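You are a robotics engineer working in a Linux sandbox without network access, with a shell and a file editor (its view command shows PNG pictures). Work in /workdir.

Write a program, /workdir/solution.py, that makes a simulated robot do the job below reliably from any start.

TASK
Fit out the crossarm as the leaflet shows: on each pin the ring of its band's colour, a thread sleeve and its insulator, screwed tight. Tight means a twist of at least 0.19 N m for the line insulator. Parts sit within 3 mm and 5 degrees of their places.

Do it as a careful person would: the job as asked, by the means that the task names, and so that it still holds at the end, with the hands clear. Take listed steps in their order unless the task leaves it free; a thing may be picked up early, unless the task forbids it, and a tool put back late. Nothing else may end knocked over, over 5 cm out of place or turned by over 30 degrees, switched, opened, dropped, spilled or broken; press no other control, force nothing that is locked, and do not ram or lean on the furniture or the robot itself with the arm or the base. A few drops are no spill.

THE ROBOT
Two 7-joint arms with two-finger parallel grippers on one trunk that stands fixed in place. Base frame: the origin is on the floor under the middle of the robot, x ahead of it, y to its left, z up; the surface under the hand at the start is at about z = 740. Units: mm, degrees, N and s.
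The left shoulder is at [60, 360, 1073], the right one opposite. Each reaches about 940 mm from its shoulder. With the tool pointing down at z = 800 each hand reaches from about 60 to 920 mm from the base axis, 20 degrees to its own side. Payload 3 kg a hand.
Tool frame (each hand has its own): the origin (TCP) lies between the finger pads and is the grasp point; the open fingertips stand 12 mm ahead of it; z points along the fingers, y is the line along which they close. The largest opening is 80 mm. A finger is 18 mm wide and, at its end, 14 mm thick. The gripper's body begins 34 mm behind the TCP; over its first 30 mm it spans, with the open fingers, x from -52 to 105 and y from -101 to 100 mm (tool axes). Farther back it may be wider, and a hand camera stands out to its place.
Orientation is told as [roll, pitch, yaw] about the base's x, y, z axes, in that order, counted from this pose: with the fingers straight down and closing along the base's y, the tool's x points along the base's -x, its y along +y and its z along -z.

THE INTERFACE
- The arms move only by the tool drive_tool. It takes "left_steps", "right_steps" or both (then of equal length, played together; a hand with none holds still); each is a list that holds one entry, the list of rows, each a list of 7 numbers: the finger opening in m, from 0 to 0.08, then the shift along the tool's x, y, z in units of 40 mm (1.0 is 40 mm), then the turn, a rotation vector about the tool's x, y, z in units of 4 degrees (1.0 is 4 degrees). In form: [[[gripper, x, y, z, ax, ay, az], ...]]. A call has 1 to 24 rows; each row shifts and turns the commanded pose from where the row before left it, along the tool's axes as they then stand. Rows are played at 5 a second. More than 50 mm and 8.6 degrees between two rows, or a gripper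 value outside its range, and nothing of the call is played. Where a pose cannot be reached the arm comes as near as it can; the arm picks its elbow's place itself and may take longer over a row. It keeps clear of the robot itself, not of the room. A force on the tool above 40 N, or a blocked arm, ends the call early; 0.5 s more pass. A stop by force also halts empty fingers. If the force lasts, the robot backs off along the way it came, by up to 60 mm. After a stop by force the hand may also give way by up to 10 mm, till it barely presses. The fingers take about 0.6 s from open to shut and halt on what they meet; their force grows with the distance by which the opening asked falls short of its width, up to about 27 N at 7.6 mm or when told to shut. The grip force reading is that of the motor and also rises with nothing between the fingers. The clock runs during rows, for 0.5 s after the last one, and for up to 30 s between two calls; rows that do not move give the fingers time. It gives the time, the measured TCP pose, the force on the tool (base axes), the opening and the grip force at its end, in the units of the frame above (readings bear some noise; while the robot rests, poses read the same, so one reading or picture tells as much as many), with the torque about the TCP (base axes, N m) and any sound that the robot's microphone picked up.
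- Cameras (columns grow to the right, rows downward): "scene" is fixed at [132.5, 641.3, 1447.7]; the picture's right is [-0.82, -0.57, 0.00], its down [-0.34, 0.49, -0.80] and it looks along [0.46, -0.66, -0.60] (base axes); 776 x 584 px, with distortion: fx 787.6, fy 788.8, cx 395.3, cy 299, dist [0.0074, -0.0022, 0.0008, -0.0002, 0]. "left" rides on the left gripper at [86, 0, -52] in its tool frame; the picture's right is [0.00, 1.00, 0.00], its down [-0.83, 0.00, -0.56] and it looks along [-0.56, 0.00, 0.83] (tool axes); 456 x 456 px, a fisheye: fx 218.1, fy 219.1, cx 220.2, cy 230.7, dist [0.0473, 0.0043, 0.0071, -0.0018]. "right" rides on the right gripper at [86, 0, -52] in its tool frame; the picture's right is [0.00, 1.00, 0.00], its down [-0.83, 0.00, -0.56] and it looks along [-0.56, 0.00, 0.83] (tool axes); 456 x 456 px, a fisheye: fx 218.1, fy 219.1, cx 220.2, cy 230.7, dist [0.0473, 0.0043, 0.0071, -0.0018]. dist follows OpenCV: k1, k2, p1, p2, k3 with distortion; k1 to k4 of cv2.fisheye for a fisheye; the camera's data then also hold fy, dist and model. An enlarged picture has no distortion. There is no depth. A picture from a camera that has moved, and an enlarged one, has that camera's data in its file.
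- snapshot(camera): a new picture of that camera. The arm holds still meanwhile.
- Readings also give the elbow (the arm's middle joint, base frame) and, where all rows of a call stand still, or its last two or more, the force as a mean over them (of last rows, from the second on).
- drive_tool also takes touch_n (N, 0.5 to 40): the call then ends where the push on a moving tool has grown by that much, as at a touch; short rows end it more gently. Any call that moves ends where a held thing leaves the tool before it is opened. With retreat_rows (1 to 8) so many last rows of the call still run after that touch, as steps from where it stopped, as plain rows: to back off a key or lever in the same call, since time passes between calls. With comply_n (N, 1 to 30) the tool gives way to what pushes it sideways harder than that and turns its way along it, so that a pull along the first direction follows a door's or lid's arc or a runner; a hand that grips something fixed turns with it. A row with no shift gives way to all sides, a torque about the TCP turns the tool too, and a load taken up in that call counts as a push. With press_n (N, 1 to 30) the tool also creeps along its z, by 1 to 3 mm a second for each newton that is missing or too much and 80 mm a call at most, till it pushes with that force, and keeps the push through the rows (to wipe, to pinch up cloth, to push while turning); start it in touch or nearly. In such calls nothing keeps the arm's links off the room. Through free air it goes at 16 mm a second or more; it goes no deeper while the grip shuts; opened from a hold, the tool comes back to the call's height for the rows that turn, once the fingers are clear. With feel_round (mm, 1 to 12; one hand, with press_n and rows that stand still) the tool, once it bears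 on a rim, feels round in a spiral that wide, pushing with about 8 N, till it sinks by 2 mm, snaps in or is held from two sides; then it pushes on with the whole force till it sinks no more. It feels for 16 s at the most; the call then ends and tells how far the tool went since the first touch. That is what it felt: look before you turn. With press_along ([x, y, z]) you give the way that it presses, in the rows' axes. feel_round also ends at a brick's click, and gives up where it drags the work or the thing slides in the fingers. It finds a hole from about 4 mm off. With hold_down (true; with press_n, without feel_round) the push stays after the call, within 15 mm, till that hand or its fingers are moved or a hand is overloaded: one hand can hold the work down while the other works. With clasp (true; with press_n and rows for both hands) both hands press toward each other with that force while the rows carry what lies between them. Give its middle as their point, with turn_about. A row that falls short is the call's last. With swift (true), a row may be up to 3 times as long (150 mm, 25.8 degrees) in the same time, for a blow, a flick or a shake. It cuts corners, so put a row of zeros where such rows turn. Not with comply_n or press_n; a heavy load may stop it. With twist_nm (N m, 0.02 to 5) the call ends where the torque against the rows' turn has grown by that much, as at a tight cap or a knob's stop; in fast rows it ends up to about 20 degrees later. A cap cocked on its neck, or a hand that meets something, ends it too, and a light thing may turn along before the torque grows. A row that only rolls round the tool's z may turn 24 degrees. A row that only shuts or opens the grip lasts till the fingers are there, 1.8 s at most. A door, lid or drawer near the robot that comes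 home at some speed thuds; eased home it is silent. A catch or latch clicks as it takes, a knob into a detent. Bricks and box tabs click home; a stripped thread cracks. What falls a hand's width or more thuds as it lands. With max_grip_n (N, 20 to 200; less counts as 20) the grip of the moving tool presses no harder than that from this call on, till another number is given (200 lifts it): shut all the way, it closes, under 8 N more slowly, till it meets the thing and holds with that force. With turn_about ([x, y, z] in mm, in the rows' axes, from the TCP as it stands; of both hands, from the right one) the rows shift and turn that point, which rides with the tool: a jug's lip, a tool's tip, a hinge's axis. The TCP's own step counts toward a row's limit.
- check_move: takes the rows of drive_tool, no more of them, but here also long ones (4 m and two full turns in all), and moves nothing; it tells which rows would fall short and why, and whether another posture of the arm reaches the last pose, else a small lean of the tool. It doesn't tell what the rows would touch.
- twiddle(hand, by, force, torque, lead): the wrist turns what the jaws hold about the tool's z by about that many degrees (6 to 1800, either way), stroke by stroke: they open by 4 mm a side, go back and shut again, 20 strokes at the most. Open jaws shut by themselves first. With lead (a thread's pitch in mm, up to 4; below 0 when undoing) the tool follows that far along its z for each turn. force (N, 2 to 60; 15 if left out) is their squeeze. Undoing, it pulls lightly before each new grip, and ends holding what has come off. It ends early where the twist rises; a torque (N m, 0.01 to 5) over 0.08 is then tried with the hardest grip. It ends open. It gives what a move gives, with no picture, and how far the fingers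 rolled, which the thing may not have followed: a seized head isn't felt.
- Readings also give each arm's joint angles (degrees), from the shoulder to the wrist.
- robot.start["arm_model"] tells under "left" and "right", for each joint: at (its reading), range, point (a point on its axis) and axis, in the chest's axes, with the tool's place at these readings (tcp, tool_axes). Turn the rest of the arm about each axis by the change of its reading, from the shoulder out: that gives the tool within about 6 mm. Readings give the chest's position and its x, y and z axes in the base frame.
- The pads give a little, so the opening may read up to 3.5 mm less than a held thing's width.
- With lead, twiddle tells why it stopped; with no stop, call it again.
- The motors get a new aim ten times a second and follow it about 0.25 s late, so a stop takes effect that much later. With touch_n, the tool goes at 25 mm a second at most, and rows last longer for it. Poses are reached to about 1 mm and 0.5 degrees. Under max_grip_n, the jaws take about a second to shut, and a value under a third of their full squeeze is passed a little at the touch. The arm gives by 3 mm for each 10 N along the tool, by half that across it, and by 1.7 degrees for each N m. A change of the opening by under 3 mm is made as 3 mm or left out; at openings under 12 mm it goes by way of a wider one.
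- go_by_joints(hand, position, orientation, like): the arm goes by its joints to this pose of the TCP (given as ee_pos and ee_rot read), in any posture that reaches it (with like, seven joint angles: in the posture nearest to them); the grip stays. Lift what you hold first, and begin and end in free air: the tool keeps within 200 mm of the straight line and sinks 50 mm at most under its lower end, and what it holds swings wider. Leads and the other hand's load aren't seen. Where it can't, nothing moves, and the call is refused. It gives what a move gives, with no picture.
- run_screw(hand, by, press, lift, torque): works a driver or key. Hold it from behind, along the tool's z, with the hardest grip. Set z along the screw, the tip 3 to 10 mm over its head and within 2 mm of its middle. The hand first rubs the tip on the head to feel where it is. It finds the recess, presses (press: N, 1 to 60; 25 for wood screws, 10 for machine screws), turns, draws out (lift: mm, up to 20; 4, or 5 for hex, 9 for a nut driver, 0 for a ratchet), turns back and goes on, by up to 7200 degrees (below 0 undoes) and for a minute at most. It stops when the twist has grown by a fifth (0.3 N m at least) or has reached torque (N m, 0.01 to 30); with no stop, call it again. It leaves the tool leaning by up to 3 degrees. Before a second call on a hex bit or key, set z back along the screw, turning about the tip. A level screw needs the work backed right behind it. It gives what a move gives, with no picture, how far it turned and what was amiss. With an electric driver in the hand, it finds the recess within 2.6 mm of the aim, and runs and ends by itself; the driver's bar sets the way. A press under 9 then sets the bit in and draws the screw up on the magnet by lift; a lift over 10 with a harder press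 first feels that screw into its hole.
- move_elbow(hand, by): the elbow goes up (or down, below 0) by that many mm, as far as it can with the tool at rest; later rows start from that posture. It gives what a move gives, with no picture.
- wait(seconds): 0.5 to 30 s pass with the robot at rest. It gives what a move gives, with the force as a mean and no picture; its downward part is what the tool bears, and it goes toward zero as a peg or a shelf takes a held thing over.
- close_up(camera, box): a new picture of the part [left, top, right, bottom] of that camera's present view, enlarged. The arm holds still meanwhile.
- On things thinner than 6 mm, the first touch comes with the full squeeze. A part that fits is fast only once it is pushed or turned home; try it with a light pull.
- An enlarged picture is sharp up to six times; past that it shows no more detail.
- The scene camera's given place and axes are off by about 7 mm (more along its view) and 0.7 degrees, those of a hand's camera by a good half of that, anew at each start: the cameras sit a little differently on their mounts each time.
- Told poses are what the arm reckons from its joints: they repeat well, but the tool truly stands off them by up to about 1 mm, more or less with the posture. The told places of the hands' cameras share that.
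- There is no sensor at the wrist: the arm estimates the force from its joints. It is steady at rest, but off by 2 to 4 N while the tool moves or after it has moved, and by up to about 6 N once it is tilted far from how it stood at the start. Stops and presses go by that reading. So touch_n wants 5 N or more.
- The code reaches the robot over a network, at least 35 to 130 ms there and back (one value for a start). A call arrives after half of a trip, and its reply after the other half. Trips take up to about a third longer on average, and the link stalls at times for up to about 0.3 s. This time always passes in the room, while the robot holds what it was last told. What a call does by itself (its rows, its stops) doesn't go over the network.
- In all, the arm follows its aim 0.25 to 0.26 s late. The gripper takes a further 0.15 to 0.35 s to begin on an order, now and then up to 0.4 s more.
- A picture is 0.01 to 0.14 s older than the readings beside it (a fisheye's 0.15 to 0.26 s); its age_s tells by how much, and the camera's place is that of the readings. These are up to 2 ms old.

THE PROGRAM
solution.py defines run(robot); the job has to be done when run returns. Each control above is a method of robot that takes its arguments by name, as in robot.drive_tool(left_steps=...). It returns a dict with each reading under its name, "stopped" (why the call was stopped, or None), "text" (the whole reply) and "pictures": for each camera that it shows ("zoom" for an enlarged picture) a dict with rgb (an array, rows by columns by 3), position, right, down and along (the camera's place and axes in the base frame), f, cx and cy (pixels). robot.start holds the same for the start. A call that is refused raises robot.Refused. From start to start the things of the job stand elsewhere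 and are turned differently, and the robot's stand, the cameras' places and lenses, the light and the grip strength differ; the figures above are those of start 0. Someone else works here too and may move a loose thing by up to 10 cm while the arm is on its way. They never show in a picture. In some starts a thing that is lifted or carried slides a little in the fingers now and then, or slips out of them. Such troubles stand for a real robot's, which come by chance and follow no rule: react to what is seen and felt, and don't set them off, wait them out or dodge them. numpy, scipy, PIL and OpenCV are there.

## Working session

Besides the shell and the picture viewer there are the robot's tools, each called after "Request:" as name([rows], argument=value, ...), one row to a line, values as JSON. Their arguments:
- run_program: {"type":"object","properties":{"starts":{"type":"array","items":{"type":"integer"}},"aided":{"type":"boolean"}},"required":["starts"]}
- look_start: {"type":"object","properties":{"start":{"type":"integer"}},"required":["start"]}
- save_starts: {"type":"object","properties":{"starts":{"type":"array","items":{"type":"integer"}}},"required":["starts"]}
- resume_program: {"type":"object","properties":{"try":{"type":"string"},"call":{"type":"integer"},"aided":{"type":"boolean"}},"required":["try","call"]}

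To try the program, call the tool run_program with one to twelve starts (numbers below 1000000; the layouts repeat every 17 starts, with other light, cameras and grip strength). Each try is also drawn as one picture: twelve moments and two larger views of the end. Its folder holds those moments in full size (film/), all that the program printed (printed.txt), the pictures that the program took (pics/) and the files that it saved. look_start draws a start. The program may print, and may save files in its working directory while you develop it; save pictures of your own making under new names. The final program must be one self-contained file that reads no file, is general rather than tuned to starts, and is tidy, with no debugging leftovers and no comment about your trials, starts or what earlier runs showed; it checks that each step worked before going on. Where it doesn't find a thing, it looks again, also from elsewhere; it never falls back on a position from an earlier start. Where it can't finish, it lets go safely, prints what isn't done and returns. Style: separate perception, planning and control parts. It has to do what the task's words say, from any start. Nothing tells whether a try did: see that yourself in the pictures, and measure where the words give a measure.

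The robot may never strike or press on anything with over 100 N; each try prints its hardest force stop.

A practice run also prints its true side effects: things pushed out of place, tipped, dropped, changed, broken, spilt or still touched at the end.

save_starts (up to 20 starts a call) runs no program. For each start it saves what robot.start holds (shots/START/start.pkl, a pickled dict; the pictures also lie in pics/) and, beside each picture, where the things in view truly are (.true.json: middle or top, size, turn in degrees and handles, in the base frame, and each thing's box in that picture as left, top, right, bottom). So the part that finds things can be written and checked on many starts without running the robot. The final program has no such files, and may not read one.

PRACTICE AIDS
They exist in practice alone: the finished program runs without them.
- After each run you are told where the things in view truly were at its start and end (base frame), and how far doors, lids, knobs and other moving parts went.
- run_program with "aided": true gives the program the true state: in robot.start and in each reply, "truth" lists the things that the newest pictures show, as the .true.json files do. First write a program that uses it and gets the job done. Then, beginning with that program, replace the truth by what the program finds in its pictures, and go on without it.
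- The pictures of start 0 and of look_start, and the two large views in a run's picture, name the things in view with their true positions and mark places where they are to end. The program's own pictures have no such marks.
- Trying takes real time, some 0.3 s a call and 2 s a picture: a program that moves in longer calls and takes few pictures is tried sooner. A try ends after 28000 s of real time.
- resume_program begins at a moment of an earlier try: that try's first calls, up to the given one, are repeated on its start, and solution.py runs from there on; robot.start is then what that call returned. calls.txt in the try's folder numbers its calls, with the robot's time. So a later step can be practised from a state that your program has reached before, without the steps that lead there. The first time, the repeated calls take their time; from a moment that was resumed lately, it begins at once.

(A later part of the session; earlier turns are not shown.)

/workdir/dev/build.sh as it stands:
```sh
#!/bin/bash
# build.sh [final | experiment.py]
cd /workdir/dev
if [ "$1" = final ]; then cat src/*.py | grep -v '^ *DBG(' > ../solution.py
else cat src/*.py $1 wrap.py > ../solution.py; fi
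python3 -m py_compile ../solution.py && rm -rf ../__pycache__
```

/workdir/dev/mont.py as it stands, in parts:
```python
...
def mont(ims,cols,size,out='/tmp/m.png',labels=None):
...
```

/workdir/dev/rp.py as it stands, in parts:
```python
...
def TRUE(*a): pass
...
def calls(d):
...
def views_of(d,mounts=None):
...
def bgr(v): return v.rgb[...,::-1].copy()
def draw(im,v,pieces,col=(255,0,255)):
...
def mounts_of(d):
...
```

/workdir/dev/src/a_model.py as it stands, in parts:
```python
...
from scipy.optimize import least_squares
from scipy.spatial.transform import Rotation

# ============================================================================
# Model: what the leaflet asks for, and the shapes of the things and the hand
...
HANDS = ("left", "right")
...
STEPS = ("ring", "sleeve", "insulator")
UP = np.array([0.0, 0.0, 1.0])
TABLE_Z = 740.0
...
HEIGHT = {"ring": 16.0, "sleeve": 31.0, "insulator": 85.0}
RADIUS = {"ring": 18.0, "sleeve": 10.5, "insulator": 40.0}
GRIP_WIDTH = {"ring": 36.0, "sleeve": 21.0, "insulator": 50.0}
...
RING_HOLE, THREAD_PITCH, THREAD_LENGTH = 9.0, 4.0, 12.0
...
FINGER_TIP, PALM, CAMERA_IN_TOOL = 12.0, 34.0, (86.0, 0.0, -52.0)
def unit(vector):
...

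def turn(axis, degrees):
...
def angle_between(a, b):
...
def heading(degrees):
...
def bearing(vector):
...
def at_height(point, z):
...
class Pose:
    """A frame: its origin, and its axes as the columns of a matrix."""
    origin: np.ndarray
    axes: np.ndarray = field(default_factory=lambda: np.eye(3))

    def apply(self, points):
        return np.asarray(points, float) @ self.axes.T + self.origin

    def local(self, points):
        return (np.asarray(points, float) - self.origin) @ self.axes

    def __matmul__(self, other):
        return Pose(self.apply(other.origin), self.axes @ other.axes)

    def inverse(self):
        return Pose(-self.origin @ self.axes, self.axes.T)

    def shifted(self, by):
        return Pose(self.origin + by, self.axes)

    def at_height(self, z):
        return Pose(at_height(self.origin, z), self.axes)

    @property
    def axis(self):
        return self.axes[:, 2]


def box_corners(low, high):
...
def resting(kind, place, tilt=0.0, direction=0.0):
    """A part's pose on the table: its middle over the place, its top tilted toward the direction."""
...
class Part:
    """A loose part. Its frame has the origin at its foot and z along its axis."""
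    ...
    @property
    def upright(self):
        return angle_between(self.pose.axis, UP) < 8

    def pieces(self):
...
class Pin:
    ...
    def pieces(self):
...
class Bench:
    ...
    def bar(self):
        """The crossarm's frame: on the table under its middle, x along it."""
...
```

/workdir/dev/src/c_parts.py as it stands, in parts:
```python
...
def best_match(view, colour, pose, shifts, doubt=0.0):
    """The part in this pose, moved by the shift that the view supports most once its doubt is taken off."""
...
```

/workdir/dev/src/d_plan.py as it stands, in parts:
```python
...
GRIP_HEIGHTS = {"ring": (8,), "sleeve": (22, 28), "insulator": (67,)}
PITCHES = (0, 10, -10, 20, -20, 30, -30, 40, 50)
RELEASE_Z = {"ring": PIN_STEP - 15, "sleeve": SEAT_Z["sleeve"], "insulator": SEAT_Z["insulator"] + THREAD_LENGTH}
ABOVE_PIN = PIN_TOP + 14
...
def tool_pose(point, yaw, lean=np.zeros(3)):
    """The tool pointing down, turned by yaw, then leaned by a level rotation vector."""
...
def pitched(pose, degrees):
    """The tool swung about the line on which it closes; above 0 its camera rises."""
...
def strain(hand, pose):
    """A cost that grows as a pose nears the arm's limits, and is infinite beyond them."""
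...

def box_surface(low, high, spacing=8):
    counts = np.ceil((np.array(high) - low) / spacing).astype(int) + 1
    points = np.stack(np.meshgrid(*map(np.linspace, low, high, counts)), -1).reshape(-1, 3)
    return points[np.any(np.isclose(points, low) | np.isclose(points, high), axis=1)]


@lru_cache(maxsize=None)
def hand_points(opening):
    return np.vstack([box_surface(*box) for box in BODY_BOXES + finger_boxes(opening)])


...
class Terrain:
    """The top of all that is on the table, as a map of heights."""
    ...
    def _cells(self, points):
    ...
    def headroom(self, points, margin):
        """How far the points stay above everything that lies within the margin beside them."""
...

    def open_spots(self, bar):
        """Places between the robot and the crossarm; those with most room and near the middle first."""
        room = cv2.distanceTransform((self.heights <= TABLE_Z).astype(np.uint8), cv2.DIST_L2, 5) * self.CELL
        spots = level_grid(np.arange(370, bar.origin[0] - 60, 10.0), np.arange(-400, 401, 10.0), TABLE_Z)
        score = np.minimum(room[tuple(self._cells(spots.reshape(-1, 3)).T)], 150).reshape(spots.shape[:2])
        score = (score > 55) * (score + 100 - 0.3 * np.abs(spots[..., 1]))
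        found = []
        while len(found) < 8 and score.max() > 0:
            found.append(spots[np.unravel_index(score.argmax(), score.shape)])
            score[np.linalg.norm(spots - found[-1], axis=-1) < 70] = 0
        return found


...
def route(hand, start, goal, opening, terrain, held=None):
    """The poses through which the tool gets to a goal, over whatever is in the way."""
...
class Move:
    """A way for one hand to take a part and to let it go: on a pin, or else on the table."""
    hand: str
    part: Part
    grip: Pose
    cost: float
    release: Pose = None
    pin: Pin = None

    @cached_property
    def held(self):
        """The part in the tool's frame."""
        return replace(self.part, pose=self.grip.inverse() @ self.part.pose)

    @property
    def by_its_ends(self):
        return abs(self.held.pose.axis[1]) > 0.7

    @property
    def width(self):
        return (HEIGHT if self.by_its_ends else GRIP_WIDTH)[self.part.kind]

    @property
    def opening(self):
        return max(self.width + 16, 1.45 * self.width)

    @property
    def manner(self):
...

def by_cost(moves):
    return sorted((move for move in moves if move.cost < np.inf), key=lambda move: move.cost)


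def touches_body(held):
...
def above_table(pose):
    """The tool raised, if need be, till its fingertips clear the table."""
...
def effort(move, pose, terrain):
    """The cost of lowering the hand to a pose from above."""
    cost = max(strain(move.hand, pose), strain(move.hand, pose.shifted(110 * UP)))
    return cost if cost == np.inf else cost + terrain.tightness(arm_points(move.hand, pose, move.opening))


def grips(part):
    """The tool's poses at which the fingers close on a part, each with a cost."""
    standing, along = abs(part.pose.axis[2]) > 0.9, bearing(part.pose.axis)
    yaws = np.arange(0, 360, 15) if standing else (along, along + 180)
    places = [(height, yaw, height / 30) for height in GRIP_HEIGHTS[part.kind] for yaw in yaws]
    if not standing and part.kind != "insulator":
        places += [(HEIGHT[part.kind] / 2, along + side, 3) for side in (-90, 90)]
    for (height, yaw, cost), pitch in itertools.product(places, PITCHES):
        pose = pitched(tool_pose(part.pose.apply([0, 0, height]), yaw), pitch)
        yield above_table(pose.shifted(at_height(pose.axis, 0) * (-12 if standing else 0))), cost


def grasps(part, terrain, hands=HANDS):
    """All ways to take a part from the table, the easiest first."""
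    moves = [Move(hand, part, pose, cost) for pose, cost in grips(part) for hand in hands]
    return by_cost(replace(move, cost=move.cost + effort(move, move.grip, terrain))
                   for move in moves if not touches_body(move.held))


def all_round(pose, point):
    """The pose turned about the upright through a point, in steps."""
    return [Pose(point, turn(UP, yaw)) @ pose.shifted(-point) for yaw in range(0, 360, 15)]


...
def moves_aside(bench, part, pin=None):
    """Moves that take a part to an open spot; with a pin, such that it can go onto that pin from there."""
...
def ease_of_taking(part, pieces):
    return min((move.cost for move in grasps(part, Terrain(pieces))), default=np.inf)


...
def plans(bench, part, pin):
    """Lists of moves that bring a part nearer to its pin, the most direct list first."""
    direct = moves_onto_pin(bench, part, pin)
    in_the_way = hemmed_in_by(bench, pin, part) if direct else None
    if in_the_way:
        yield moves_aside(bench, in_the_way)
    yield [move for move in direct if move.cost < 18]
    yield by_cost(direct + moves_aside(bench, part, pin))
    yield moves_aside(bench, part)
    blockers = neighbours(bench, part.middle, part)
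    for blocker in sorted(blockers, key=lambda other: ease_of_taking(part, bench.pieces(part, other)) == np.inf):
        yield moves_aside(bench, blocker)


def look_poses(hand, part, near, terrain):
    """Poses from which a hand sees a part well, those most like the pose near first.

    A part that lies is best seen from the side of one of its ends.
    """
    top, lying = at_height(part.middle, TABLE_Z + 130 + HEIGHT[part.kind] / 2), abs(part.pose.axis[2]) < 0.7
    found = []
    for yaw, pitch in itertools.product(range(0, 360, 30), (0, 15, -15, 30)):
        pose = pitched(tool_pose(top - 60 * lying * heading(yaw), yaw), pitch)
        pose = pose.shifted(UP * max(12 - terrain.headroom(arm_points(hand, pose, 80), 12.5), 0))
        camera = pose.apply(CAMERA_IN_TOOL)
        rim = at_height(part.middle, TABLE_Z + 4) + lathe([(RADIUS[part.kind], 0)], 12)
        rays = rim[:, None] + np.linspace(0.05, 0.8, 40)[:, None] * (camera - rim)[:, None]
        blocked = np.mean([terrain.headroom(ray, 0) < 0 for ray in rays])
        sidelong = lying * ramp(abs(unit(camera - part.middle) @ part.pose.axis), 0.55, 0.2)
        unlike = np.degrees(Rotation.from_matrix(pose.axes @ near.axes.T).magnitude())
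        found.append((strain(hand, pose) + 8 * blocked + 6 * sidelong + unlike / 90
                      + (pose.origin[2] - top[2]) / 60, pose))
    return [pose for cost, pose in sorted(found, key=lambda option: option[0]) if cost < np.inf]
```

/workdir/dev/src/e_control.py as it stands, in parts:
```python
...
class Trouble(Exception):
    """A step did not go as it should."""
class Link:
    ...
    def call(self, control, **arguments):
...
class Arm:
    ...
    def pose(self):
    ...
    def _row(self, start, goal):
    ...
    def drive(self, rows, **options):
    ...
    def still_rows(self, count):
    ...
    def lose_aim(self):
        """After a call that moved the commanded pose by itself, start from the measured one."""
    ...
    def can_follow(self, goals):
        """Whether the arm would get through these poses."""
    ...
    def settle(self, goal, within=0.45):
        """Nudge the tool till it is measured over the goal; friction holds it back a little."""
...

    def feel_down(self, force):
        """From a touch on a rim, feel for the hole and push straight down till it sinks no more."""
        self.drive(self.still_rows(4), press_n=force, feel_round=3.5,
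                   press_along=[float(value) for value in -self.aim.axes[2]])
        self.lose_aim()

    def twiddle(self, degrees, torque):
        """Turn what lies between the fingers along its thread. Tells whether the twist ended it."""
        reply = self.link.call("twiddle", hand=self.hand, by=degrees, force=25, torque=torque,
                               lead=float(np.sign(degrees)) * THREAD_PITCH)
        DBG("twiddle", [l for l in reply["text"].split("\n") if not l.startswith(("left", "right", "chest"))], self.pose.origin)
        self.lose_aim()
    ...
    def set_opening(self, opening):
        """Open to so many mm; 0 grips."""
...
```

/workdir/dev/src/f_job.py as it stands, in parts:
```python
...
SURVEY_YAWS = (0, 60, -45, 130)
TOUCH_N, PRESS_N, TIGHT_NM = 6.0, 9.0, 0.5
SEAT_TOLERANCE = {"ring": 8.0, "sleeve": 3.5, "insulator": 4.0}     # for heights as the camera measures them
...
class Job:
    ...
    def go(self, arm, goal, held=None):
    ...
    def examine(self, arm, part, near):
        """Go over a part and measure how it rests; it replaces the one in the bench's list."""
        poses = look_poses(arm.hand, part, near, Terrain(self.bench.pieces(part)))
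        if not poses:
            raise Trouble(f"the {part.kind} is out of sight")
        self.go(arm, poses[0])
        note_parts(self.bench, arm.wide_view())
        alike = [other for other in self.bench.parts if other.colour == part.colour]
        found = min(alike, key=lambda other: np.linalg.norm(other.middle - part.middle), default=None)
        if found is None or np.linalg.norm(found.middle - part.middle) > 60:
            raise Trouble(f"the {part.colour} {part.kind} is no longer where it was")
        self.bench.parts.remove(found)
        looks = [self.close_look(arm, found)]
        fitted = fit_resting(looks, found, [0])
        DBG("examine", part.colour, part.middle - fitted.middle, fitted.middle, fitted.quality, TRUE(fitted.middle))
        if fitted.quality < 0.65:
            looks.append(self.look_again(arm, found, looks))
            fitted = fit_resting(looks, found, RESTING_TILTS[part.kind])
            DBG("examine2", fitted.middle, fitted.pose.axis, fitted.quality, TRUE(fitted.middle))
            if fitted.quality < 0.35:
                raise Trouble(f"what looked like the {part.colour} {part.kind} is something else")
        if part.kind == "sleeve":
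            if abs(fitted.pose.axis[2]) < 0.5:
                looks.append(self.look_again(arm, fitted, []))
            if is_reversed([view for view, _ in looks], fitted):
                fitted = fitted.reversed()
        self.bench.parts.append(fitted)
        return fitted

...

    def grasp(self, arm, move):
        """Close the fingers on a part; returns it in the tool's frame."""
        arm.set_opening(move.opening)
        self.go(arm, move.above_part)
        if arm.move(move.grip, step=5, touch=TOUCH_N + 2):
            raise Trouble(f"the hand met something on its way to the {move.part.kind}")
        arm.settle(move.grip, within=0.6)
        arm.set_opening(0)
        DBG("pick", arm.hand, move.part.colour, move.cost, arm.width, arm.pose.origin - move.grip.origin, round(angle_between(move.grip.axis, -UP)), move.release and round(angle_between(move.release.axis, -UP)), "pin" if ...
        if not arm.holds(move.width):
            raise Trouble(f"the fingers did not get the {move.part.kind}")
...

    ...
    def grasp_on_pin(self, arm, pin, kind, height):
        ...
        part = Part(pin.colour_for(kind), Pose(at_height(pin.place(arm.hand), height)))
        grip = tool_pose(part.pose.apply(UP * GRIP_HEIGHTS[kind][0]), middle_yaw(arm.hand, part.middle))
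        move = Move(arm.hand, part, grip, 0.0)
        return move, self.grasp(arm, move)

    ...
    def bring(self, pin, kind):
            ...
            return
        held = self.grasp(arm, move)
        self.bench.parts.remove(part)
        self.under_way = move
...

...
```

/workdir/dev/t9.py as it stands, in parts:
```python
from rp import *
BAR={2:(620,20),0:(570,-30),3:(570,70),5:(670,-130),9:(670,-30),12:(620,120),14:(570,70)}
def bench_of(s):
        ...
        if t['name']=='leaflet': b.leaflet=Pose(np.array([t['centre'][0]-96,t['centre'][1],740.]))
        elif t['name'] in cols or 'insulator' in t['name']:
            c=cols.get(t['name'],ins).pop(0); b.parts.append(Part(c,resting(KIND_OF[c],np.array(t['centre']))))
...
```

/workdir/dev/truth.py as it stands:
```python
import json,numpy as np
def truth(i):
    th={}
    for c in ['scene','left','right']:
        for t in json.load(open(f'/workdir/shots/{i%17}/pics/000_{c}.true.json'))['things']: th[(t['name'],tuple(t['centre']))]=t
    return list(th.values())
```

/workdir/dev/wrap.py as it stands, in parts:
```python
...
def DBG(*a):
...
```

```bash
cd /workdir/dev && cat > t31.py <<'E'
from rp import *
d='/workdir/runs/022_start14'
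vs=views_of(d,mounts_of(d)); log=calls(d)
ims=[]
for c in (269,303):
    v=vs[c]; tr=log[c][2]['truth']; t=min([t for t in tr if 'insul' in t['name']],key=lambda t:np.linalg.norm(np.array(t['centre'])-v.tool.origin))
    col='brown' if c==269 else 'white'
    p=Part(col,Pose(np.array(t['centre'])-UP*42.5))
    ims.append(draw(bgr(v),v,p.pieces()))
    ims.append(draw(bgr(v),v,Part(col,p.pose.shifted(-5.3*UP)).pieces()))
    for dz in range(-8,4):
        m=best_match(v,col,p.pose.shifted(dz*UP),np.array(list(itertools.product((-1,-.5,0,.5,1),(-1,-.5,0,.5,1),(0,)))))
        print(c,dz,round(m.quality,2),end=' | ')
    print()
mont(ims,2)
E
python3 t31.py; cat mont.py
```

```text
269 -8 0.36 | 269 -7 0.43 | 269 -6 0.53 | 269 -5 0.6 | 269 -4 0.64 | 269 -3 0.68 | 269 -2 0.67 | 269 -1 0.65 | 269 0 0.65 | 269 1 0.61 | 269 2 0.51 | 269 3 0.46 | 
303 -8 0.2 | 303 -7 0.22 | 303 -6 0.27 | 303 -5 0.28 | 303 -4 0.3 | 303 -3 0.31 | 303 -2 0.34 | 303 -1 0.46 | 303 0 0.67 | 303 1 0.63 | 303 2 0.52 | 303 3 0.47 | 
import sys,cv2,numpy as np,pickle
def mont(ims,cols,size,out='/tmp/m.png',labels=None):
    t=[]
    for k,i in enumerate(ims):
        s=size/max(i.shape[:2]); i=cv2.resize(i,(int(i.shape[1]*s),int(i.shape[0]*s)),interpolation=cv2.INTER_AREA if s<1 else cv2.INTER_CUBIC)
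        i=np.pad(i,((0,size-i.shape[0]),(0,size-i.shape[1]),(0,0)))
        cv2.putText(i,str(labels[k] if labels is not None else k),(4,16),0,0.55,(255,0,255),2); t.append(i)
    while len(t)%cols: t.append(np.zeros_like(t[0]))
    cv2.imwrite(out,np.vstack([np.hstack(t[r:r+cols]) for r in range(0,len(t),cols)]))
if __name__=='__main__':
    log=pickle.load(open(sys.argv[1]+'/log.pkl','rb')); ids=eval(sys.argv[2]) if sys.argv[2]!='all' else range(len(log))
    mont([log[i][1]['rgb'][...,::-1].copy() for i in ids],int(sys.argv[3]),int(sys.argv[4]),labels=list(ids))Traceback (most recent call last):
  File "/workdir/dev/t31.py", line 15, in <module>
    mont(ims,2)
    ~~~~^^^^^^^
TypeError: mont() missing 1 required positional argument: 'size'
```

View /tmp/m.png

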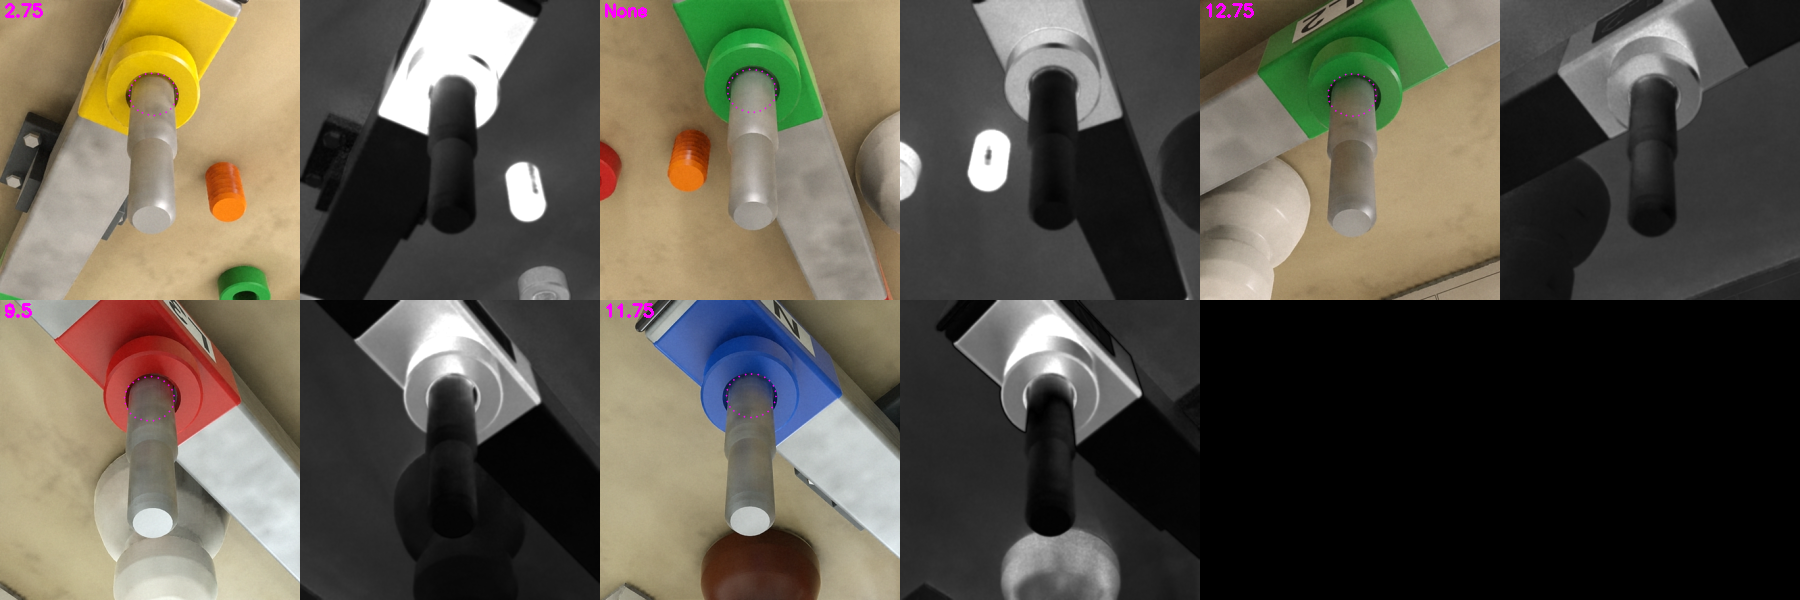

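```bash
cd /workdir/dev && sed -i 's/mont(ims,2)/mont(ims,4,400)/' t31.py && python3 t31.py >/dev/null
```

```text
(no output)
```

View /tmp/m.png

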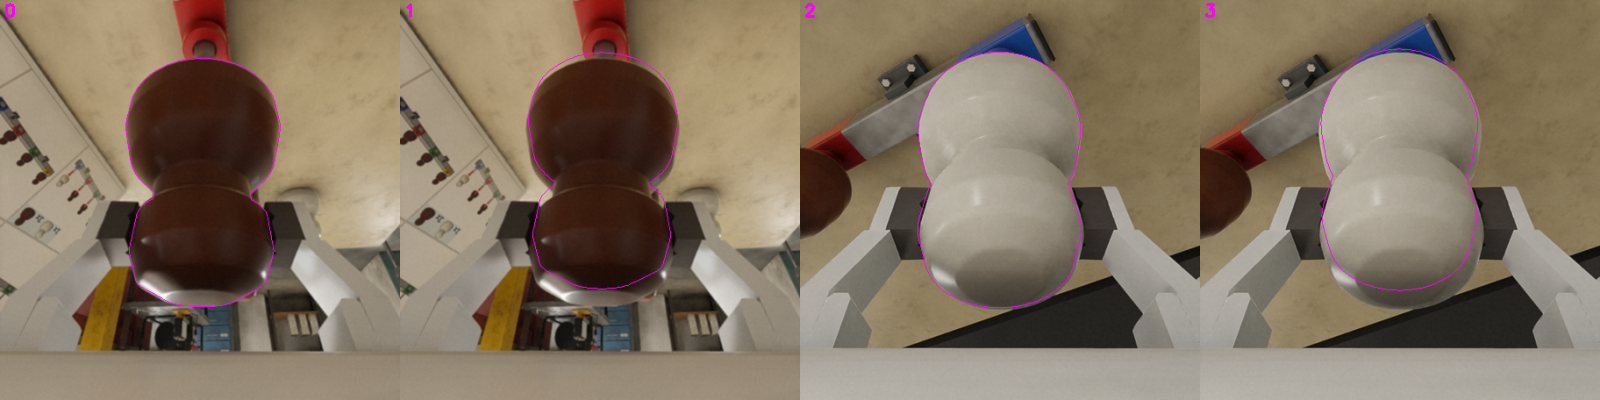

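```bash
cd /workdir/dev && cp -r src src_v2 && python3 - <<'E'
p='src/d_plan.py'; s=open(p).read()
def rep(old,new):
    global s
    assert old in s, old
    s=s.replace(old,new)
rep('''PITCHES = (0,''','''STRAIGHT_SIDE = {"ring": (4, 12), "sleeve": (4, 25), "insulator": (63, 70)}     # heights at which pads hold
PITCHES = (0,''')
rep('''    release: Pose = None
    pin: Pin = None

    @cached''','''    cramped: bool = False
    release: Pose = None
    pin: Pin = None

    @cached''')
rep('''        return max(self.width + 16, 1.45 * self.width)
''','''        return self.width + 8 if self.cramped else max(self.width + 16, 1.45 * self.width)
''')
rep('''def grasps(part, terrain, hands=HANDS):
    """All ways to take a part from the table, the easiest first."""
    moves = [Move(hand, part, pose, cost) for pose, cost in grips(part) for hand in hands]
    return by_cost(replace(move, cost=move.cost + effort(move, move.grip, terrain))
                   for move in moves if not touches_body(move.held))
''','''def cramped_grips(part):
    """Grips for tight places: leaned any way, and with the tips or the edges of the pads."""
    for lean, toward, along, across, depth in qmc.Halton(5, scramble=False).random(CRAMPED_TRIES):
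        pointing = turn(heading(720 * toward), 0.1 + 55 * lean) @ -UP
        closing = unit(np.cross(pointing, part.pose.axis)) * (1 if toward < 0.5 else -1)
        on_pad = np.array([12 * across - 6, 0, min(12 * depth, 9)])
        place = part.pose.apply(UP * np.interp(along, (0.1, 0.5), STRAIGHT_SIDE[part.kind]))
        yield Pose(place, np.c_[np.cross(closing, pointing), closing, pointing]) @ Pose(-on_pad), 4 + on_pad[2] / 6


def grasps(part, terrain, hands=HANDS):
    """All ways to take a part from the table, the easiest first."""
    def feasible(poses, cramped):
        moves = (Move(hand, part, pose, cost, cramped) for pose, cost in poses for hand in hands)
        moves = by_cost(replace(move, cost=move.cost + effort(move, move.grip, terrain)) for move in moves)
        return [move for move in moves if not touches_body(move.held)]

    found = feasible(grips(part), False)
    if not found or found[0].cost > 10:
        found += feasible(cramped_grips(part), True)[:10]
    return by_cost(found)
''')
rep('''RELEASE_Z = {''','''CRAMPED_TRIES = 3000
RELEASE_Z = {''')
rep('''    cost = max(strain(move.hand, pose), strain(move.hand, pose.shifted(110 * UP)))
    return cost if''','''    if terrain.headroom(pose.apply(hand_points(round(move.opening), 30)), 2.5) <= 3:
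        return np.inf
    cost = max(strain(move.hand, pose), strain(move.hand, pose.shifted(110 * UP)))
    return cost if''')
rep('''def hand_points(opening):
    return np.vstack([box_surface(*box) for box''','''def hand_points(opening, spacing=8):
    return np.vstack([box_surface(*box, spacing) for box''')
rep("def box_surface(low, high, spacing=8):","def box_surface(low, high, spacing):")
open(p,'w').write(s)
p='src/a_model.py'; s=open(p).read()
rep('''import Rotation
''','''import Rotation
from scipy.stats import qmc
''')
open(p,'w').write(s)
p='t9.py'; s=open(p).read()
rep("14:(570,70)}","14:(570,70),8:(620,120),10:(570,-30),11:(620,-80),13:(620,120),15:(620,20),16:(570,-30),1:(570,120),6:(620,20),7:(620,-30)}")
open(p,'w').write(s)
E
cat > t32.py <<'E'
# single part near the bar: is there any grasp?
from t9 import *
rng=np.random.default_rng(int(sys.argv[1])); T0=time.time(); cases=eval(sys.argv[3]); stat={}
LE=[(294,0),(294,0),(282,-53),(296,-5),(290,-11),(276,-8)]
def random_bench(rng):
    s=rng.choice(list(BAR)); b=bench_of(s); b.parts=[]
    dx,dy=LE[rng.integers(len(LE))]; b.leaflet=Pose(b.bar.origin+[dx-96,dy,0]); return s,b
while __name__=="__main__" and time.time()-T0<float(sys.argv[2]):
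    s,b=random_bench(rng); kind,tilt=cases[rng.integers(len(cases))]
    for p in b.pins: p.mounted=list(STEPS[:STEPS.index(kind)])
    t=Terrain(b.pieces())
    while True:
        off=[rng.choice([-1,1])*(20+RADIUS[kind]+rng.uniform(-10,float(sys.argv[4]))),rng.uniform(-350,350),0]
        part=Part({'ring':'red','sleeve':'orange','insulator':'brown'}[kind],resting(kind,b.bar.origin+off,tilt,rng.uniform(0,360)))
        if t.headroom(np.vstack(part.pieces())*[1,1,0]+741*UP,0)>0: break
    t0=time.time(); g=grasps(part,t); r='FAIL' if not g else 'cramped' if g[0].cramped else 'ok'
    stat.setdefault((kind,tilt),{}).setdefault(r,[]).append(time.time()-t0)
    if r=='FAIL': print(b.bar.origin[:2],kind,tilt,np.round(off[:2]),round(bearing(part.pose.axis)),flush=True)
for k,v in stat.items(): print(k,{r:(len(t),round(np.mean(t),2)) for r,t in v.items()})
E
(python3 t32.py 1 120 "[('ring',0),('sleeve',0),('insulator',0)]" 20 > /tmp/a.txt &  python3 t32.py 2 120 "[('ring',90),('sleeve',90),('insulator',104)]" 20 > /tmp/b.txt; wait); cat /tmp/a.txt /tmp/b.txt
```

```text
[620. 120.] ring 0 [-39. 157.] 0
[570.  70.] ring 0 [ 40. 247.] 0
[620.  20.] ring 0 [ 41. 149.] 0
[ 670. -130.] sleeve 0 [ 31. 241.] 0
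[620. 120.] sleeve 0 [  33. -104.] 0
[570.  70.] sleeve 0 [  31. -248.] 0
[620.  20.] ring 0 [ -40. -258.] 0
[570. -30.] ring 0 [  39. -143.] 0
[570. -30.] ring 0 [-39. 137.] 0
[620.  20.] ring 0 [ 41. 255.] 0
[620. 120.] sleeve 0 [ -32. -163.] 0
[620. 120.] sleeve 0 [ 31. -90.] 0
[570. 120.] ring 0 [-42. 247.] 0
[570. -30.] sleeve 0 [ 34. 163.] 0
[620. -30.] ring 0 [ -40. -141.] 0
[620.  20.] ring 0 [-41. 146.] 0
('insulator', 0) {'ok': (286, np.float64(0.14))}
('ring', 0) {'ok': (261, np.float64(0.07)), 'cramped': (6, np.float64(0.57)), 'FAIL': (10, np.float64(0.53))}
('sleeve', 0) {'ok': (248, np.float64(0.11)), 'cramped': (32, np.float64(0.6)), 'FAIL': (6, np.float64(0.54))}
[620. -80.] sleeve 90 [ 42. -30.] -37
[570. -30.] ring 90 [  45. -321.] 107
[570. 120.] sleeve 90 [-48. 257.] -74
[620. -30.] insulator 104 [68. 89.] -111
[620.  20.] ring 90 [ -57. -231.] 55
[620. 120.] ring 90 [ -47. -239.] 93
[620. -30.] ring 90 [-51. 236.] 126
[620.  20.] insulator 104 [ 64. 111.] -164
[620.  20.] insulator 104 [-74. 292.] -66
[620. -80.] sleeve 90 [ 40. 243.] -123
[620. 120.] sleeve 90 [ -42. -275.] -47
[570. -30.] sleeve 90 [-39. 102.] -114
[570. -30.] insulator 104 [ 61. 342.] -95
[570. -30.] ring 90 [-44. 315.] -49
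[620.  20.] sleeve 90 [  41. -277.] -167
[ 670. -130.] ring 90 [ 54. -43.] -135
[570.  70.] ring 90 [48. 49.] -57
[670. -30.] ring 90 [-44.  79.] -58
[ 670. -130.] sleeve 90 [ -38. -109.] -106
[620. 120.] insulator 104 [ 66. -20.] 121
[670. -30.] sleeve 90 [48. 85.] -27
[570. -30.] insulator 104 [ 63. 121.] 100
[620. 120.] sleeve 90 [41. 15.] 58
[570.  70.] ring 90 [  43. -310.] 76
[570. 120.] ring 90 [ -39. -251.] -19
[620. 120.] insulator 104 [-75. -74.] -56
[620. -80.] insulator 104 [ 68. 336.] -128
[570. -30.] insulator 104 [  75. -248.] -155
[620.  20.] sleeve 90 [ -33. -280.] 82
[570. -30.] insulator 104 [ 67. -75.] -163
[570. -30.] sleeve 90 [  49. -126.] 56
[620. 120.] ring 90 [ 44. 140.] -108
[620. 120.] insulator 104 [-57.  26.] 81
[570. -30.] sleeve 90 [ -34. -257.] 91
[620.  20.] insulator 104 [ 72. 348.] -93
[570.  70.] insulator 104 [  67. -286.] 130
[ 670. -130.] ring 90 [-53. 158.] -131
[620. -80.] insulator 104 [-65. -60.] -67
[570.  70.] sleeve 90 [ 42. 297.] 42
[570.  70.] sleeve 90 [ 40. -64.] -49
[ 670. -130.] insulator 104 [74. 16.] 131
[620. 120.] ring 90 [ -40. -161.] -78
[620. -30.] sleeve 90 [ 48. 102.] 69
[ 670. -130.] ring 90 [ 56. -58.] -147
[570.  70.] insulator 104 [  78. -128.] -159
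[620. 120.] sleeve 90 [ 47. -97.] 170
[570. -30.] insulator 104 [-67. -60.] -88
[620.  20.] ring 90 [ 50. -33.] 63
[570.  70.] insulator 104 [-61. 116.] 51
[ 670. -130.] sleeve 90 [40. 45.] -47
[620. 120.] sleeve 90 [  43. -268.] -125
[570. -30.] insulator 104 [-68. 102.] -9
[620. -30.] insulator 104 [ 77. 320.] 145
[570. -30.] ring 90 [  49. -296.] 133
[ 670. -130.] ring 90 [ -41. -291.] -44
[670. -30.] ring 90 [-39.  15.] -50
[570. -30.] ring 90 [  40. -297.] 81
[670. -30.] ring 90 [ 49. -49.] -109
[570. -30.] insulator 104 [ -65. -302.] -34
[620.  20.] insulator 104 [-68. 289.] 57
[570.  70.] ring 90 [-46. 167.] -135
[620.  20.] sleeve 90 [ 44. 128.] -119
[570.  70.] sleeve 90 [41. 26.] 49
[620. -80.] sleeve 90 [  41. -135.] 95
[570.  70.] insulator 104 [-59. -45.] -81
[620.  20.] sleeve 90 [-40.  15.] -70
[620. -80.] insulator 104 [-67. -67.] 71
[620. -30.] ring 90 [ 41. 306.] 119
[ 670. -130.] sleeve 90 [ -35. -112.] 92
[620. -30.] sleeve 90 [  46. -250.] 153
[ 670. -130.] sleeve 90 [ 48. 239.] -65
[570. 120.] insulator 104 [ -69. -293.] -30
[620. 120.] ring 90 [41. 76.] 150
[570.  70.] sleeve 90 [45.  1.] -24
[570. -30.] insulator 104 [  69. -310.] 146
[620. -30.] sleeve 90 [ 40. 252.] -63
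[620.  20.] insulator 104 [-66.  87.] 84
[620. 120.] ring 90 [ -57. -174.] -48
[570. -30.] insulator 104 [ 68. 320.] -117
[ 670. -130.] insulator 104 [ 77. 101.] -120
[570.  70.] insulator 104 [-66. 327.] 2
[570.  70.] sleeve 90 [-40. 156.] 154
[620. 120.] ring 90 [45. 43.] -43
[570. -30.] insulator 104 [ 76. 140.] 133
[570.  70.] insulator 104 [ 74. 117.] 139
[570.  70.] insulator 104 [67. 40.] -112
[620. 120.] insulator 104 [67. 87.] 108
[ 670. -130.] insulator 104 [ -75. -320.] -62
[620.  20.] ring 90 [ 40. 279.] 131
[620. 120.] insulator 104 [ 71. 123.] -116
[570.  70.] ring 90 [-41. 279.] 100
[ 670. -130.] sleeve 90 [ -45. -103.] 73
[570. -30.] insulator 104 [  55. -301.] 110
[570. -30.] sleeve 90 [ -41. -263.] 81
[670. -30.] sleeve 90 [-46.  -1.] 67
[620.  20.] ring 90 [-37. 123.] 25
[620.  20.] sleeve 90 [ -46. -155.] 25
[570.  70.] insulator 104 [-62. 105.] 77
[620.  20.] ring 90 [ -54. -253.] 79
[570. 120.] ring 90 [-47. -30.] -124
[570. 120.] ring 90 [ 41. 295.] 122
[620. 120.] insulator 104 [-68. -48.] 68
[620. -30.] ring 90 [ 51. 150.] 124
[620. 120.] sleeve 90 [ 47. -65.] -37
[620. 120.] ring 90 [-40. 291.] 149
[570.  70.] insulator 104 [ 80. 101.] 144
[570. -30.] sleeve 90 [ 44. -22.] 48
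[620. -30.] insulator 104 [-61. 274.] -91
[620. -80.] insulator 104 [ 74. 297.] 115
[620. 120.] sleeve 90 [  42. -245.] 53
[620. -30.] sleeve 90 [ -40. -290.] 135
[570. -30.] sleeve 90 [ -48. -221.] -57
[570.  70.] sleeve 90 [ 41. 328.] 127
[570.  70.] ring 90 [ -50. -240.] -85
('ring', 90) {'cramped': (33, np.float64(0.67)), 'FAIL': (34, np.float64(0.51)), 'ok': (30, np.float64(0.05))}
('insulator', 104) {'cramped': (27, np.float64(0.88)), 'FAIL': (42, np.float64(0.56)), 'ok': (11, np.float64(0.03))}
('sleeve', 90) {'FAIL': (38, np.float64(0.52)), 'ok': (19, np.float64(0.08)), 'cramped': (16, np.float64(0.56))}
```

```bash
cd /workdir/dev && python3 - <<'E'
p='src/d_plan.py'; s=open(p).read()
def rep(old,new):
    global s
    assert old in s, old
    s=s.replace(old,new)
rep('''    grip: Pose
    cost: float
    cramped: bool = False
''','''    grip: Pose
    opening: float
    cost: float = 0.0
''')
rep('''    @property
    def opening(self):
        return self.width + 8 if self.cramped else max(self.width + 16, 1.45 * self.width)

''','')
rep('''def by_cost(moves):''','''class Drag(Move):
    """A way to draw a part along the table, with a fingertip on its top."""

    def course(self, start, terrain):
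        return route(self.hand, start, self.above_part, self.opening, terrain) + [self.grip, self.release]


def by_cost(moves):''')
a=s.index('def grips(part):'); b=s.index('def all_round(')
s=s[:a]+'''def opening_for(width):
    return max(width + 16, 1.45 * width)


def grips(part):
    """The usual grips on a part, as (the tool's pose, its opening, a cost)."""
    along, width = bearing(part.pose.axis), GRIP_WIDTH[part.kind]
    yaws = (along, along + 180) if part.lies else np.arange(0, 360, 15)
    places = [(height, yaw, width, height / 30) for height in GRIP_HEIGHTS[part.kind] for yaw in yaws]
    if part.lies and part.kind != "insulator":
        places += [(HEIGHT[part.kind] / 2, along + side, HEIGHT[part.kind], 3) for side in (-90, 90)]
    for (height, yaw, width, cost), pitch in itertools.product(places, PITCHES):
        pose = pitched(tool_pose(part.pose.apply([0, 0, height]), yaw), pitch)
        yield above_table(pose.shifted(at_height(pose.axis, 0) * (0 if part.lies else -12))), opening_for(width), cost


def spread(count, *ranges):
    """So many sets of values, spread evenly over their ranges."""
    return qmc.scale(qmc.Halton(len(ranges), scramble=False).random(count), *zip(*ranges))


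def cramped_grips(part):
    """Grips for tight places: leaned any way, barely opened, and with the tips or the edges of the pads."""
    low, high = STRAIGHT_SIDE[part.kind]
    for lean, toward, height, across, deep in spread(3000, (0.1, 55), (-360, 360), (low, 2 * high - low), (-6, 6), (0, 12)):
        pointing = turn(heading(toward), lean) @ -UP
        closing = unit(np.cross(pointing, part.pose.axis)) * np.copysign(1, toward)
        pose = Pose(part.pose.apply(UP * min(height, high)), np.c_[np.cross(closing, pointing), closing, pointing])
        yield pose @ Pose(np.array([across, 0, -min(deep, 9)])), GRIP_WIDTH[part.kind] + 8, 4 + deep / 8


def grasps(part, terrain, hands=HANDS, cramped=True):
    """All ways to take a part from the table, the easiest first."""
    def feasible(options):
        moves = (Move(hand, part, *option) for option in options for hand in hands)
        moves = by_cost(replace(move, cost=move.cost + effort(move, move.grip, terrain)) for move in moves)
        return [move for move in moves if not touches_body(move.held)]

    found = feasible(grips(part))
    if cramped and (not found or found[0].cost > 10):
        found += feasible(cramped_grips(part))[:10]
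    return by_cost(found)


def ways_out(part, terrain):
    """The shifts by which a part can slide without rolling away, those that end in most room first."""
    along = bearing(part.pose.axis)
    directions = along + np.array([0, -14, 14, 180, 166, 194]) if part.lies else range(0, 360, 30)
    outline = np.vstack(part.pieces()) * [1, 1, 0]
    now = terrain.room(outline)
    shifts = [length * heading(direction) for direction in directions for length in (25, 50)]
    shifts = [shift for shift in shifts
              if min(terrain.room(outline + share * shift) for share in (0.25, 0.5, 0.75, 1)) >= min(now, 2)]
    return sorted(shifts, key=lambda shift: -terrain.room(outline + shift) - np.linalg.norm(shift) / 25)


def drags(bench, part):
    """Ways to draw a part out of a tight place, the easiest first."""
    terrain, points = Terrain(bench.pieces(part)), np.vstack(part.pieces())
    top = points[points[:, 2] > points[:, 2].max() - 0.3].mean(0)
    touches = []
    for lean, toward, yaw, across, finger in spread(1200, (0, 20), (0, 360), (0, 360), (-5, 5), (-1.5, 1.5)):
        pose, opening = tool_pose(top, yaw, lean * heading(toward)), 80 * abs(round(finger))
        pose = pose @ Pose(np.array([across, 47 * round(finger), -FINGER_TIP]))
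        moves = (Drag(hand, part, pose, opening, lean / 4 + abs(across) / 4 + opening / 20) for hand in HANDS)
        touches += [replace(move, cost=move.cost + effort(move, pose, terrain)) for move in moves]
    for shift in ways_out(part, terrain):
        found = by_cost(replace(move, release=move.grip.shifted(shift), cost=move.cost + max(
            effort(move, move.grip.shifted(share * shift), terrain) for share in (0.25, 0.5, 0.75, 1)))
            for move in by_cost(touches)[:60])
        if found:
            return found
    return []


'''+s[b:]
rep('''    def open_spots(self, bar):
        """Places between the robot and the crossarm; those with most room and near the middle first."""
        room = cv2.distanceTransform((self.heights <= TABLE_Z).astype(np.uint8), cv2.DIST_L2, 5) * self.CELL
''','''    @cached_property
    def _distances(self):
        return cv2.distanceTransform((self.heights <= TABLE_Z).astype(np.uint8), cv2.DIST_L2, 5) * self.CELL

    def room(self, points):
        """How far the points stay from everything, as seen from above."""
        return self._distances[tuple(self._cells(points).T)].min()

    def open_spots(self, bar):
        """Places between the robot and the crossarm; those with most room and near the middle first."""
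''')
rep("np.minimum(room[tuple(","np.minimum(self._distances[tuple(")
rep('''CRAMPED_TRIES = 3000
''','')
rep('''    return min((move.cost for move in grasps(part, Terrain(pieces))), default=np.inf)''','''    return min((move.cost for move in grasps(part, Terrain(pieces), cramped=False)), default=np.inf)''')
rep('''    yield moves_aside(bench, part)
''','''    yield moves_aside(bench, part)
    yield drags(bench, part)
''')
rep('''    top, lying = at_height(part.middle, TABLE_Z + 130 + HEIGHT[part.kind] / 2), abs(part.pose.axis[2]) < 0.7
    found = []
''','''    top, found = at_height(part.middle, TABLE_Z + 130 + HEIGHT[part.kind] / 2), []
''')
rep("60 * lying *","60 * part.lies *"); rep("sidelong = lying *","sidelong = part.lies *")
open(p,'w').write(s)
p='src/a_model.py'; s=open(p).read()
rep('''    def upright(self):
        return angle_between(self.pose.axis, UP) < 8''','''    def lies(self):
        return abs(self.pose.axis[2]) < 0.7''')
open(p,'w').write(s)
p='src/f_job.py'; s=open(p).read()
rep("if abs(fitted.pose.axis[2]) < 0.5:","if fitted.lies:")
rep("Move(arm.hand, part, grip, 0.0)","Move(arm.hand, part, grip, opening_for(GRIP_WIDTH[kind]))")
open(p,'w').write(s)
E
cat > t32.py <<'E'
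# single part near the bar: is there any grasp?
from t9 import *
rng=np.random.default_rng(int(sys.argv[1])); T0=time.time(); cases=eval(sys.argv[3]); stat={}
LE=[(294,0),(294,0),(282,-53),(296,-5),(290,-11),(276,-8)]
def random_bench(rng):
    s=rng.choice(list(BAR)); b=bench_of(s); b.parts=[]
    dx,dy=LE[rng.integers(len(LE))]; b.leaflet=Pose(b.bar.origin+[dx-96,dy,0]); return s,b
while __name__=="__main__" and time.time()-T0<float(sys.argv[2]):
    s,b=random_bench(rng); kind,tilt=cases[rng.integers(len(cases))]
    for p in b.pins: p.mounted=list(STEPS[:STEPS.index(kind)])
    t=Terrain(b.pieces())
    while True:
        off=[rng.choice([-1,1])*(20+RADIUS[kind]+rng.uniform(-10,float(sys.argv[4]))),rng.uniform(-350,350),0]
        if len(sys.argv)>5: off[0]=b.leaflet.origin[0]-b.bar.origin[0]-RADIUS[kind]-rng.uniform(-10,float(sys.argv[4]))
        part=Part({'ring':'red','sleeve':'orange','insulator':'brown'}[kind],resting(kind,b.bar.origin+off,tilt,rng.uniform(0,360)))
        if t.headroom(np.vstack(part.pieces())*[1,1,0]+741*UP,0)>0: break
    t0=time.time(); r=''; b.parts=[part]
    for k in range(4):
        g=grasps(part,t)
        if g: r+='c' if g[0].opening==GRIP_WIDTH[kind]+8 else 'g'; break
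        d=drags(b,part)
        if not d: r+='FAIL'; break
        r+='D' if d[0].opening==0 else 'S'; part.pose=part.pose.shifted(d[0].release.origin-d[0].grip.origin)
    stat.setdefault((kind,tilt),{}).setdefault(r,[]).append(time.time()-t0)
    if r[-1] not in 'cg' and len(stat[kind,tilt][r])<4: print(r,b.bar.origin[:2],kind,tilt,np.round(off[:2]),round(bearing(part.pose.axis)),flush=True)
for k,v in stat.items(): print(k,{r:len(t) for r,t in v.items()},round(max(max(t) for t in v.values()),1))
E
(python3 t32.py 1 150 "[('ring',0),('sleeve',0)]" 6 > /tmp/a.txt &  python3 t32.py 2 150 "[('ring',90),('sleeve',90),('insulator',104)]" 20 > /tmp/b.txt; wait); cat /tmp/a.txt /tmp/b.txt
```

```text
('sleeve', 0) {'g': 249, 'c': 70, 'Dg': 18, 'Sg': 6} 1.3
('ring', 0) {'g': 246, 'c': 19, 'Dg': 30, 'Sg': 4, 'Sc': 1} 1.2
('ring', 90) {'c': 21, 'Sg': 5, 'g': 18, 'Dg': 14, 'Dc': 4, 'SDg': 1, 'Sc': 1} 2.5
('insulator', 104) {'c': 19, 'Dc': 11, 'Dg': 14, 'DDg': 2, 'g': 8} 3.5
('sleeve', 90) {'Dg': 11, 'g': 12, 'c': 9, 'Dc': 5, 'Sg': 11, 'Sc': 1} 1.6
```

```bash
cd /workdir/dev && python3 - <<'E'
def rep(old,new):
    global s
    assert old in s, old
    s=s.replace(old,new)
p='src/f_job.py'; s=open(p).read()
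rep('''    def grasp(self, arm, move):
        """Close the fingers on a part; returns it in the tool's frame."""
        arm.set_opening(move.opening)
        self.go(arm, move.above_part)
        if arm.move(move.grip, step=5, touch=TOUCH_N + 2):
            raise Trouble(f"the hand met something on its way to the {move.part.kind}")
        arm.settle(move.grip, within=0.6)
        arm.set_opening(0)
''','''    def approach(self, arm, move, short_by=0.0):
        arm.set_opening(move.opening)
        self.go(arm, move.above_part)
        if arm.move(move.grip.shifted(short_by * UP), step=5, touch=TOUCH_N + 2):
            raise Trouble(f"the hand met something on its way to the {move.part.kind}")
        arm.settle(move.grip, within=0.6)

    def drag(self, arm, move):
        shift = move.release.origin - move.grip.origin
        self.approach(arm, move, short_by=4)
        DBG("drag", move.part.colour, move.cost, move.opening, shift, TRUE(move.part.middle))
        arm.wipe(shift, DRAG_N)
        move.part.pose = move.part.pose.shifted(shift)
        DBG("dragged", arm.pose.origin - move.release.origin, arm.force, TRUE(move.part.middle))
        arm.move(arm.aim.at_height(ABOVE_PIN + 30))
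        arm.set_opening(80)

    def grasp(self, arm, move):
        """Close the fingers on a part; returns it in the tool's frame."""
        self.approach(arm, move)
        arm.set_opening(0)
''')
rep('''"pin" if move.pin else "aside", TRUE''','''"pin" if move.pin else "aside", "cramped" * (move.opening < move.width + 9), TRUE''')
rep('''        held = self.grasp(arm, move)
        self.bench.parts.remove(part)''','''        if isinstance(move, Drag):
            return self.drag(arm, move)
        held = self.grasp(arm, move)
        self.bench.parts.remove(part)''')
rep("TOUCH_N, PRESS_N, TIGHT_NM = 6.0, 9.0, 0.5","TOUCH_N, DRAG_N, PRESS_N, TIGHT_NM = 6.0, 7.0, 9.0, 0.5")
rep('''        arm.set_opening(move.opening)
        tight = any(arm.twiddle(360 * THREAD_LENGTH / THREAD_PITCH, TIGHT_NM) for _ in range(2))
''','''        tight = any(arm.twiddle(move.opening, 360 * THREAD_LENGTH / THREAD_PITCH, TIGHT_NM) for _ in range(3))
''')
open(p,'w').write(s)
p='src/e_control.py'; s=open(p).read()
rep('''    def feel_down(self, force):
        """From a touch on a rim, feel for the hole and push straight down till it sinks no more."""
        self.drive(self.still_rows(4), press_n=force, feel_round=3.5,
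                   press_along=[float(value) for value in -self.aim.axes[2]])
        self.lose_aim()

    def twiddle(self, degrees, torque):
        """Turn what lies between the fingers along its thread. Tells whether the twist ended it."""
        reply = self.link.call("twiddle", hand=self.hand, by=degrees, force=25, torque=torque,
                               lead=float(np.sign(degrees)) * THREAD_PITCH)
''','''    def _press_down(self, rows, force, **options):
        self.drive(rows, press_n=force, press_along=[float(value) for value in -self.aim.axes[2]], **options)
        self.lose_aim()

    def feel_down(self, force):
        """From a touch on a rim, feel for the hole and push straight down till it sinks no more."""
        self._press_down(self.still_rows(4), force, feel_round=3.5)

    def wipe(self, shift, force):
        """Press down on what is just under the fingertips, and move sideways."""
        self._press_down(self.still_rows(7) + [self._row(self.aim, self.aim.shifted(shift / 12))] * 12, force)

    def twiddle(self, opening, degrees, torque):
        """Screw in what lies between the fingers. Tells whether the twist ended it."""
        self.set_opening(opening)
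        reply = self.link.call("twiddle", hand=self.hand, by=degrees, torque=torque, lead=THREAD_PITCH)
''')
open(p,'w').write(s)
E
cat > exp_drop.py <<'E'

# ---- experiment: drop parts on purpose
_hover = Job.hover
_S = {"n": 0}
def hover(self, arm, move, held):
    if move.pin and (move.pin.colour, held.kind) not in _S:
        _S[move.pin.colour, held.kind] = 1
        rng = _S.setdefault("rng", np.random.default_rng(int(abs(self.link.robot.start["left_ee_pos"][0] * 1000 + self.link.robot.start["right_ee_pos"][1] * 10))))
        if rng.random() < {"ring": 0.15, "sleeve": 0.5, "insulator": 0.4}[held.kind]:
            terrain = Terrain(self.bench.pieces())
            for _ in range(3000):
                place = move.pin.place() + [rng.uniform(-130, 130), rng.uniform(-120, 120), rng.uniform(30, 110)]
                pose = pitched(tool_pose(place, rng.uniform(0, 360)), rng.uniform(45, 60))
                pts = pose.apply(np.vstack(held.pieces()))
                if angle_between(pose.axes @ held.pose.axis, UP) > 44 and 4 < terrain.headroom(pts, 2.5) < 25 and pts[:, 2].min() < TABLE_Z + 30 and effort(move, pose, terrain) < 9 and arm.can_follow(route(arm.hand, arm.aim, pose, arm.width, terrain, held)):
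                    self.go(arm, pose, held)
                    arm.set_opening(80)
                    arm.move(arm.aim.at_height(ABOVE_PIN + 60))
                    arm.set_opening(0)
                    DBG("DROPPED", held.colour, place, TRUE(pts.mean(0), held.kind))
                    break
    return _hover(self, arm, move, held)
Job.hover = hover
E
python3 t32.py 3 60 "[('ring',0),('sleeve',0),('sleeve',90),('insulator',104)]" 20 leaf; ./build.sh exp_drop.py
```

```text
SDDD [670. -30.] insulator 104 [136.  64.] -67
FAIL [670. -30.] sleeve 90 [179.  28.] -134
('ring', 0) {'g': 54, 'Sg': 1} 0.8
('insulator', 104) {'c': 22, 'DDc': 1, 'Dg': 1, 'g': 24, 'SDDD': 1, 'Dc': 2} 4.4
('sleeve', 0) {'g': 50, 'c': 1} 0.6
('sleeve', 90) {'c': 8, 'g': 41, 'Sg': 2, 'Dg': 7, 'FAIL': 1, 'Sc': 1, 'Dc': 1} 1.4
```

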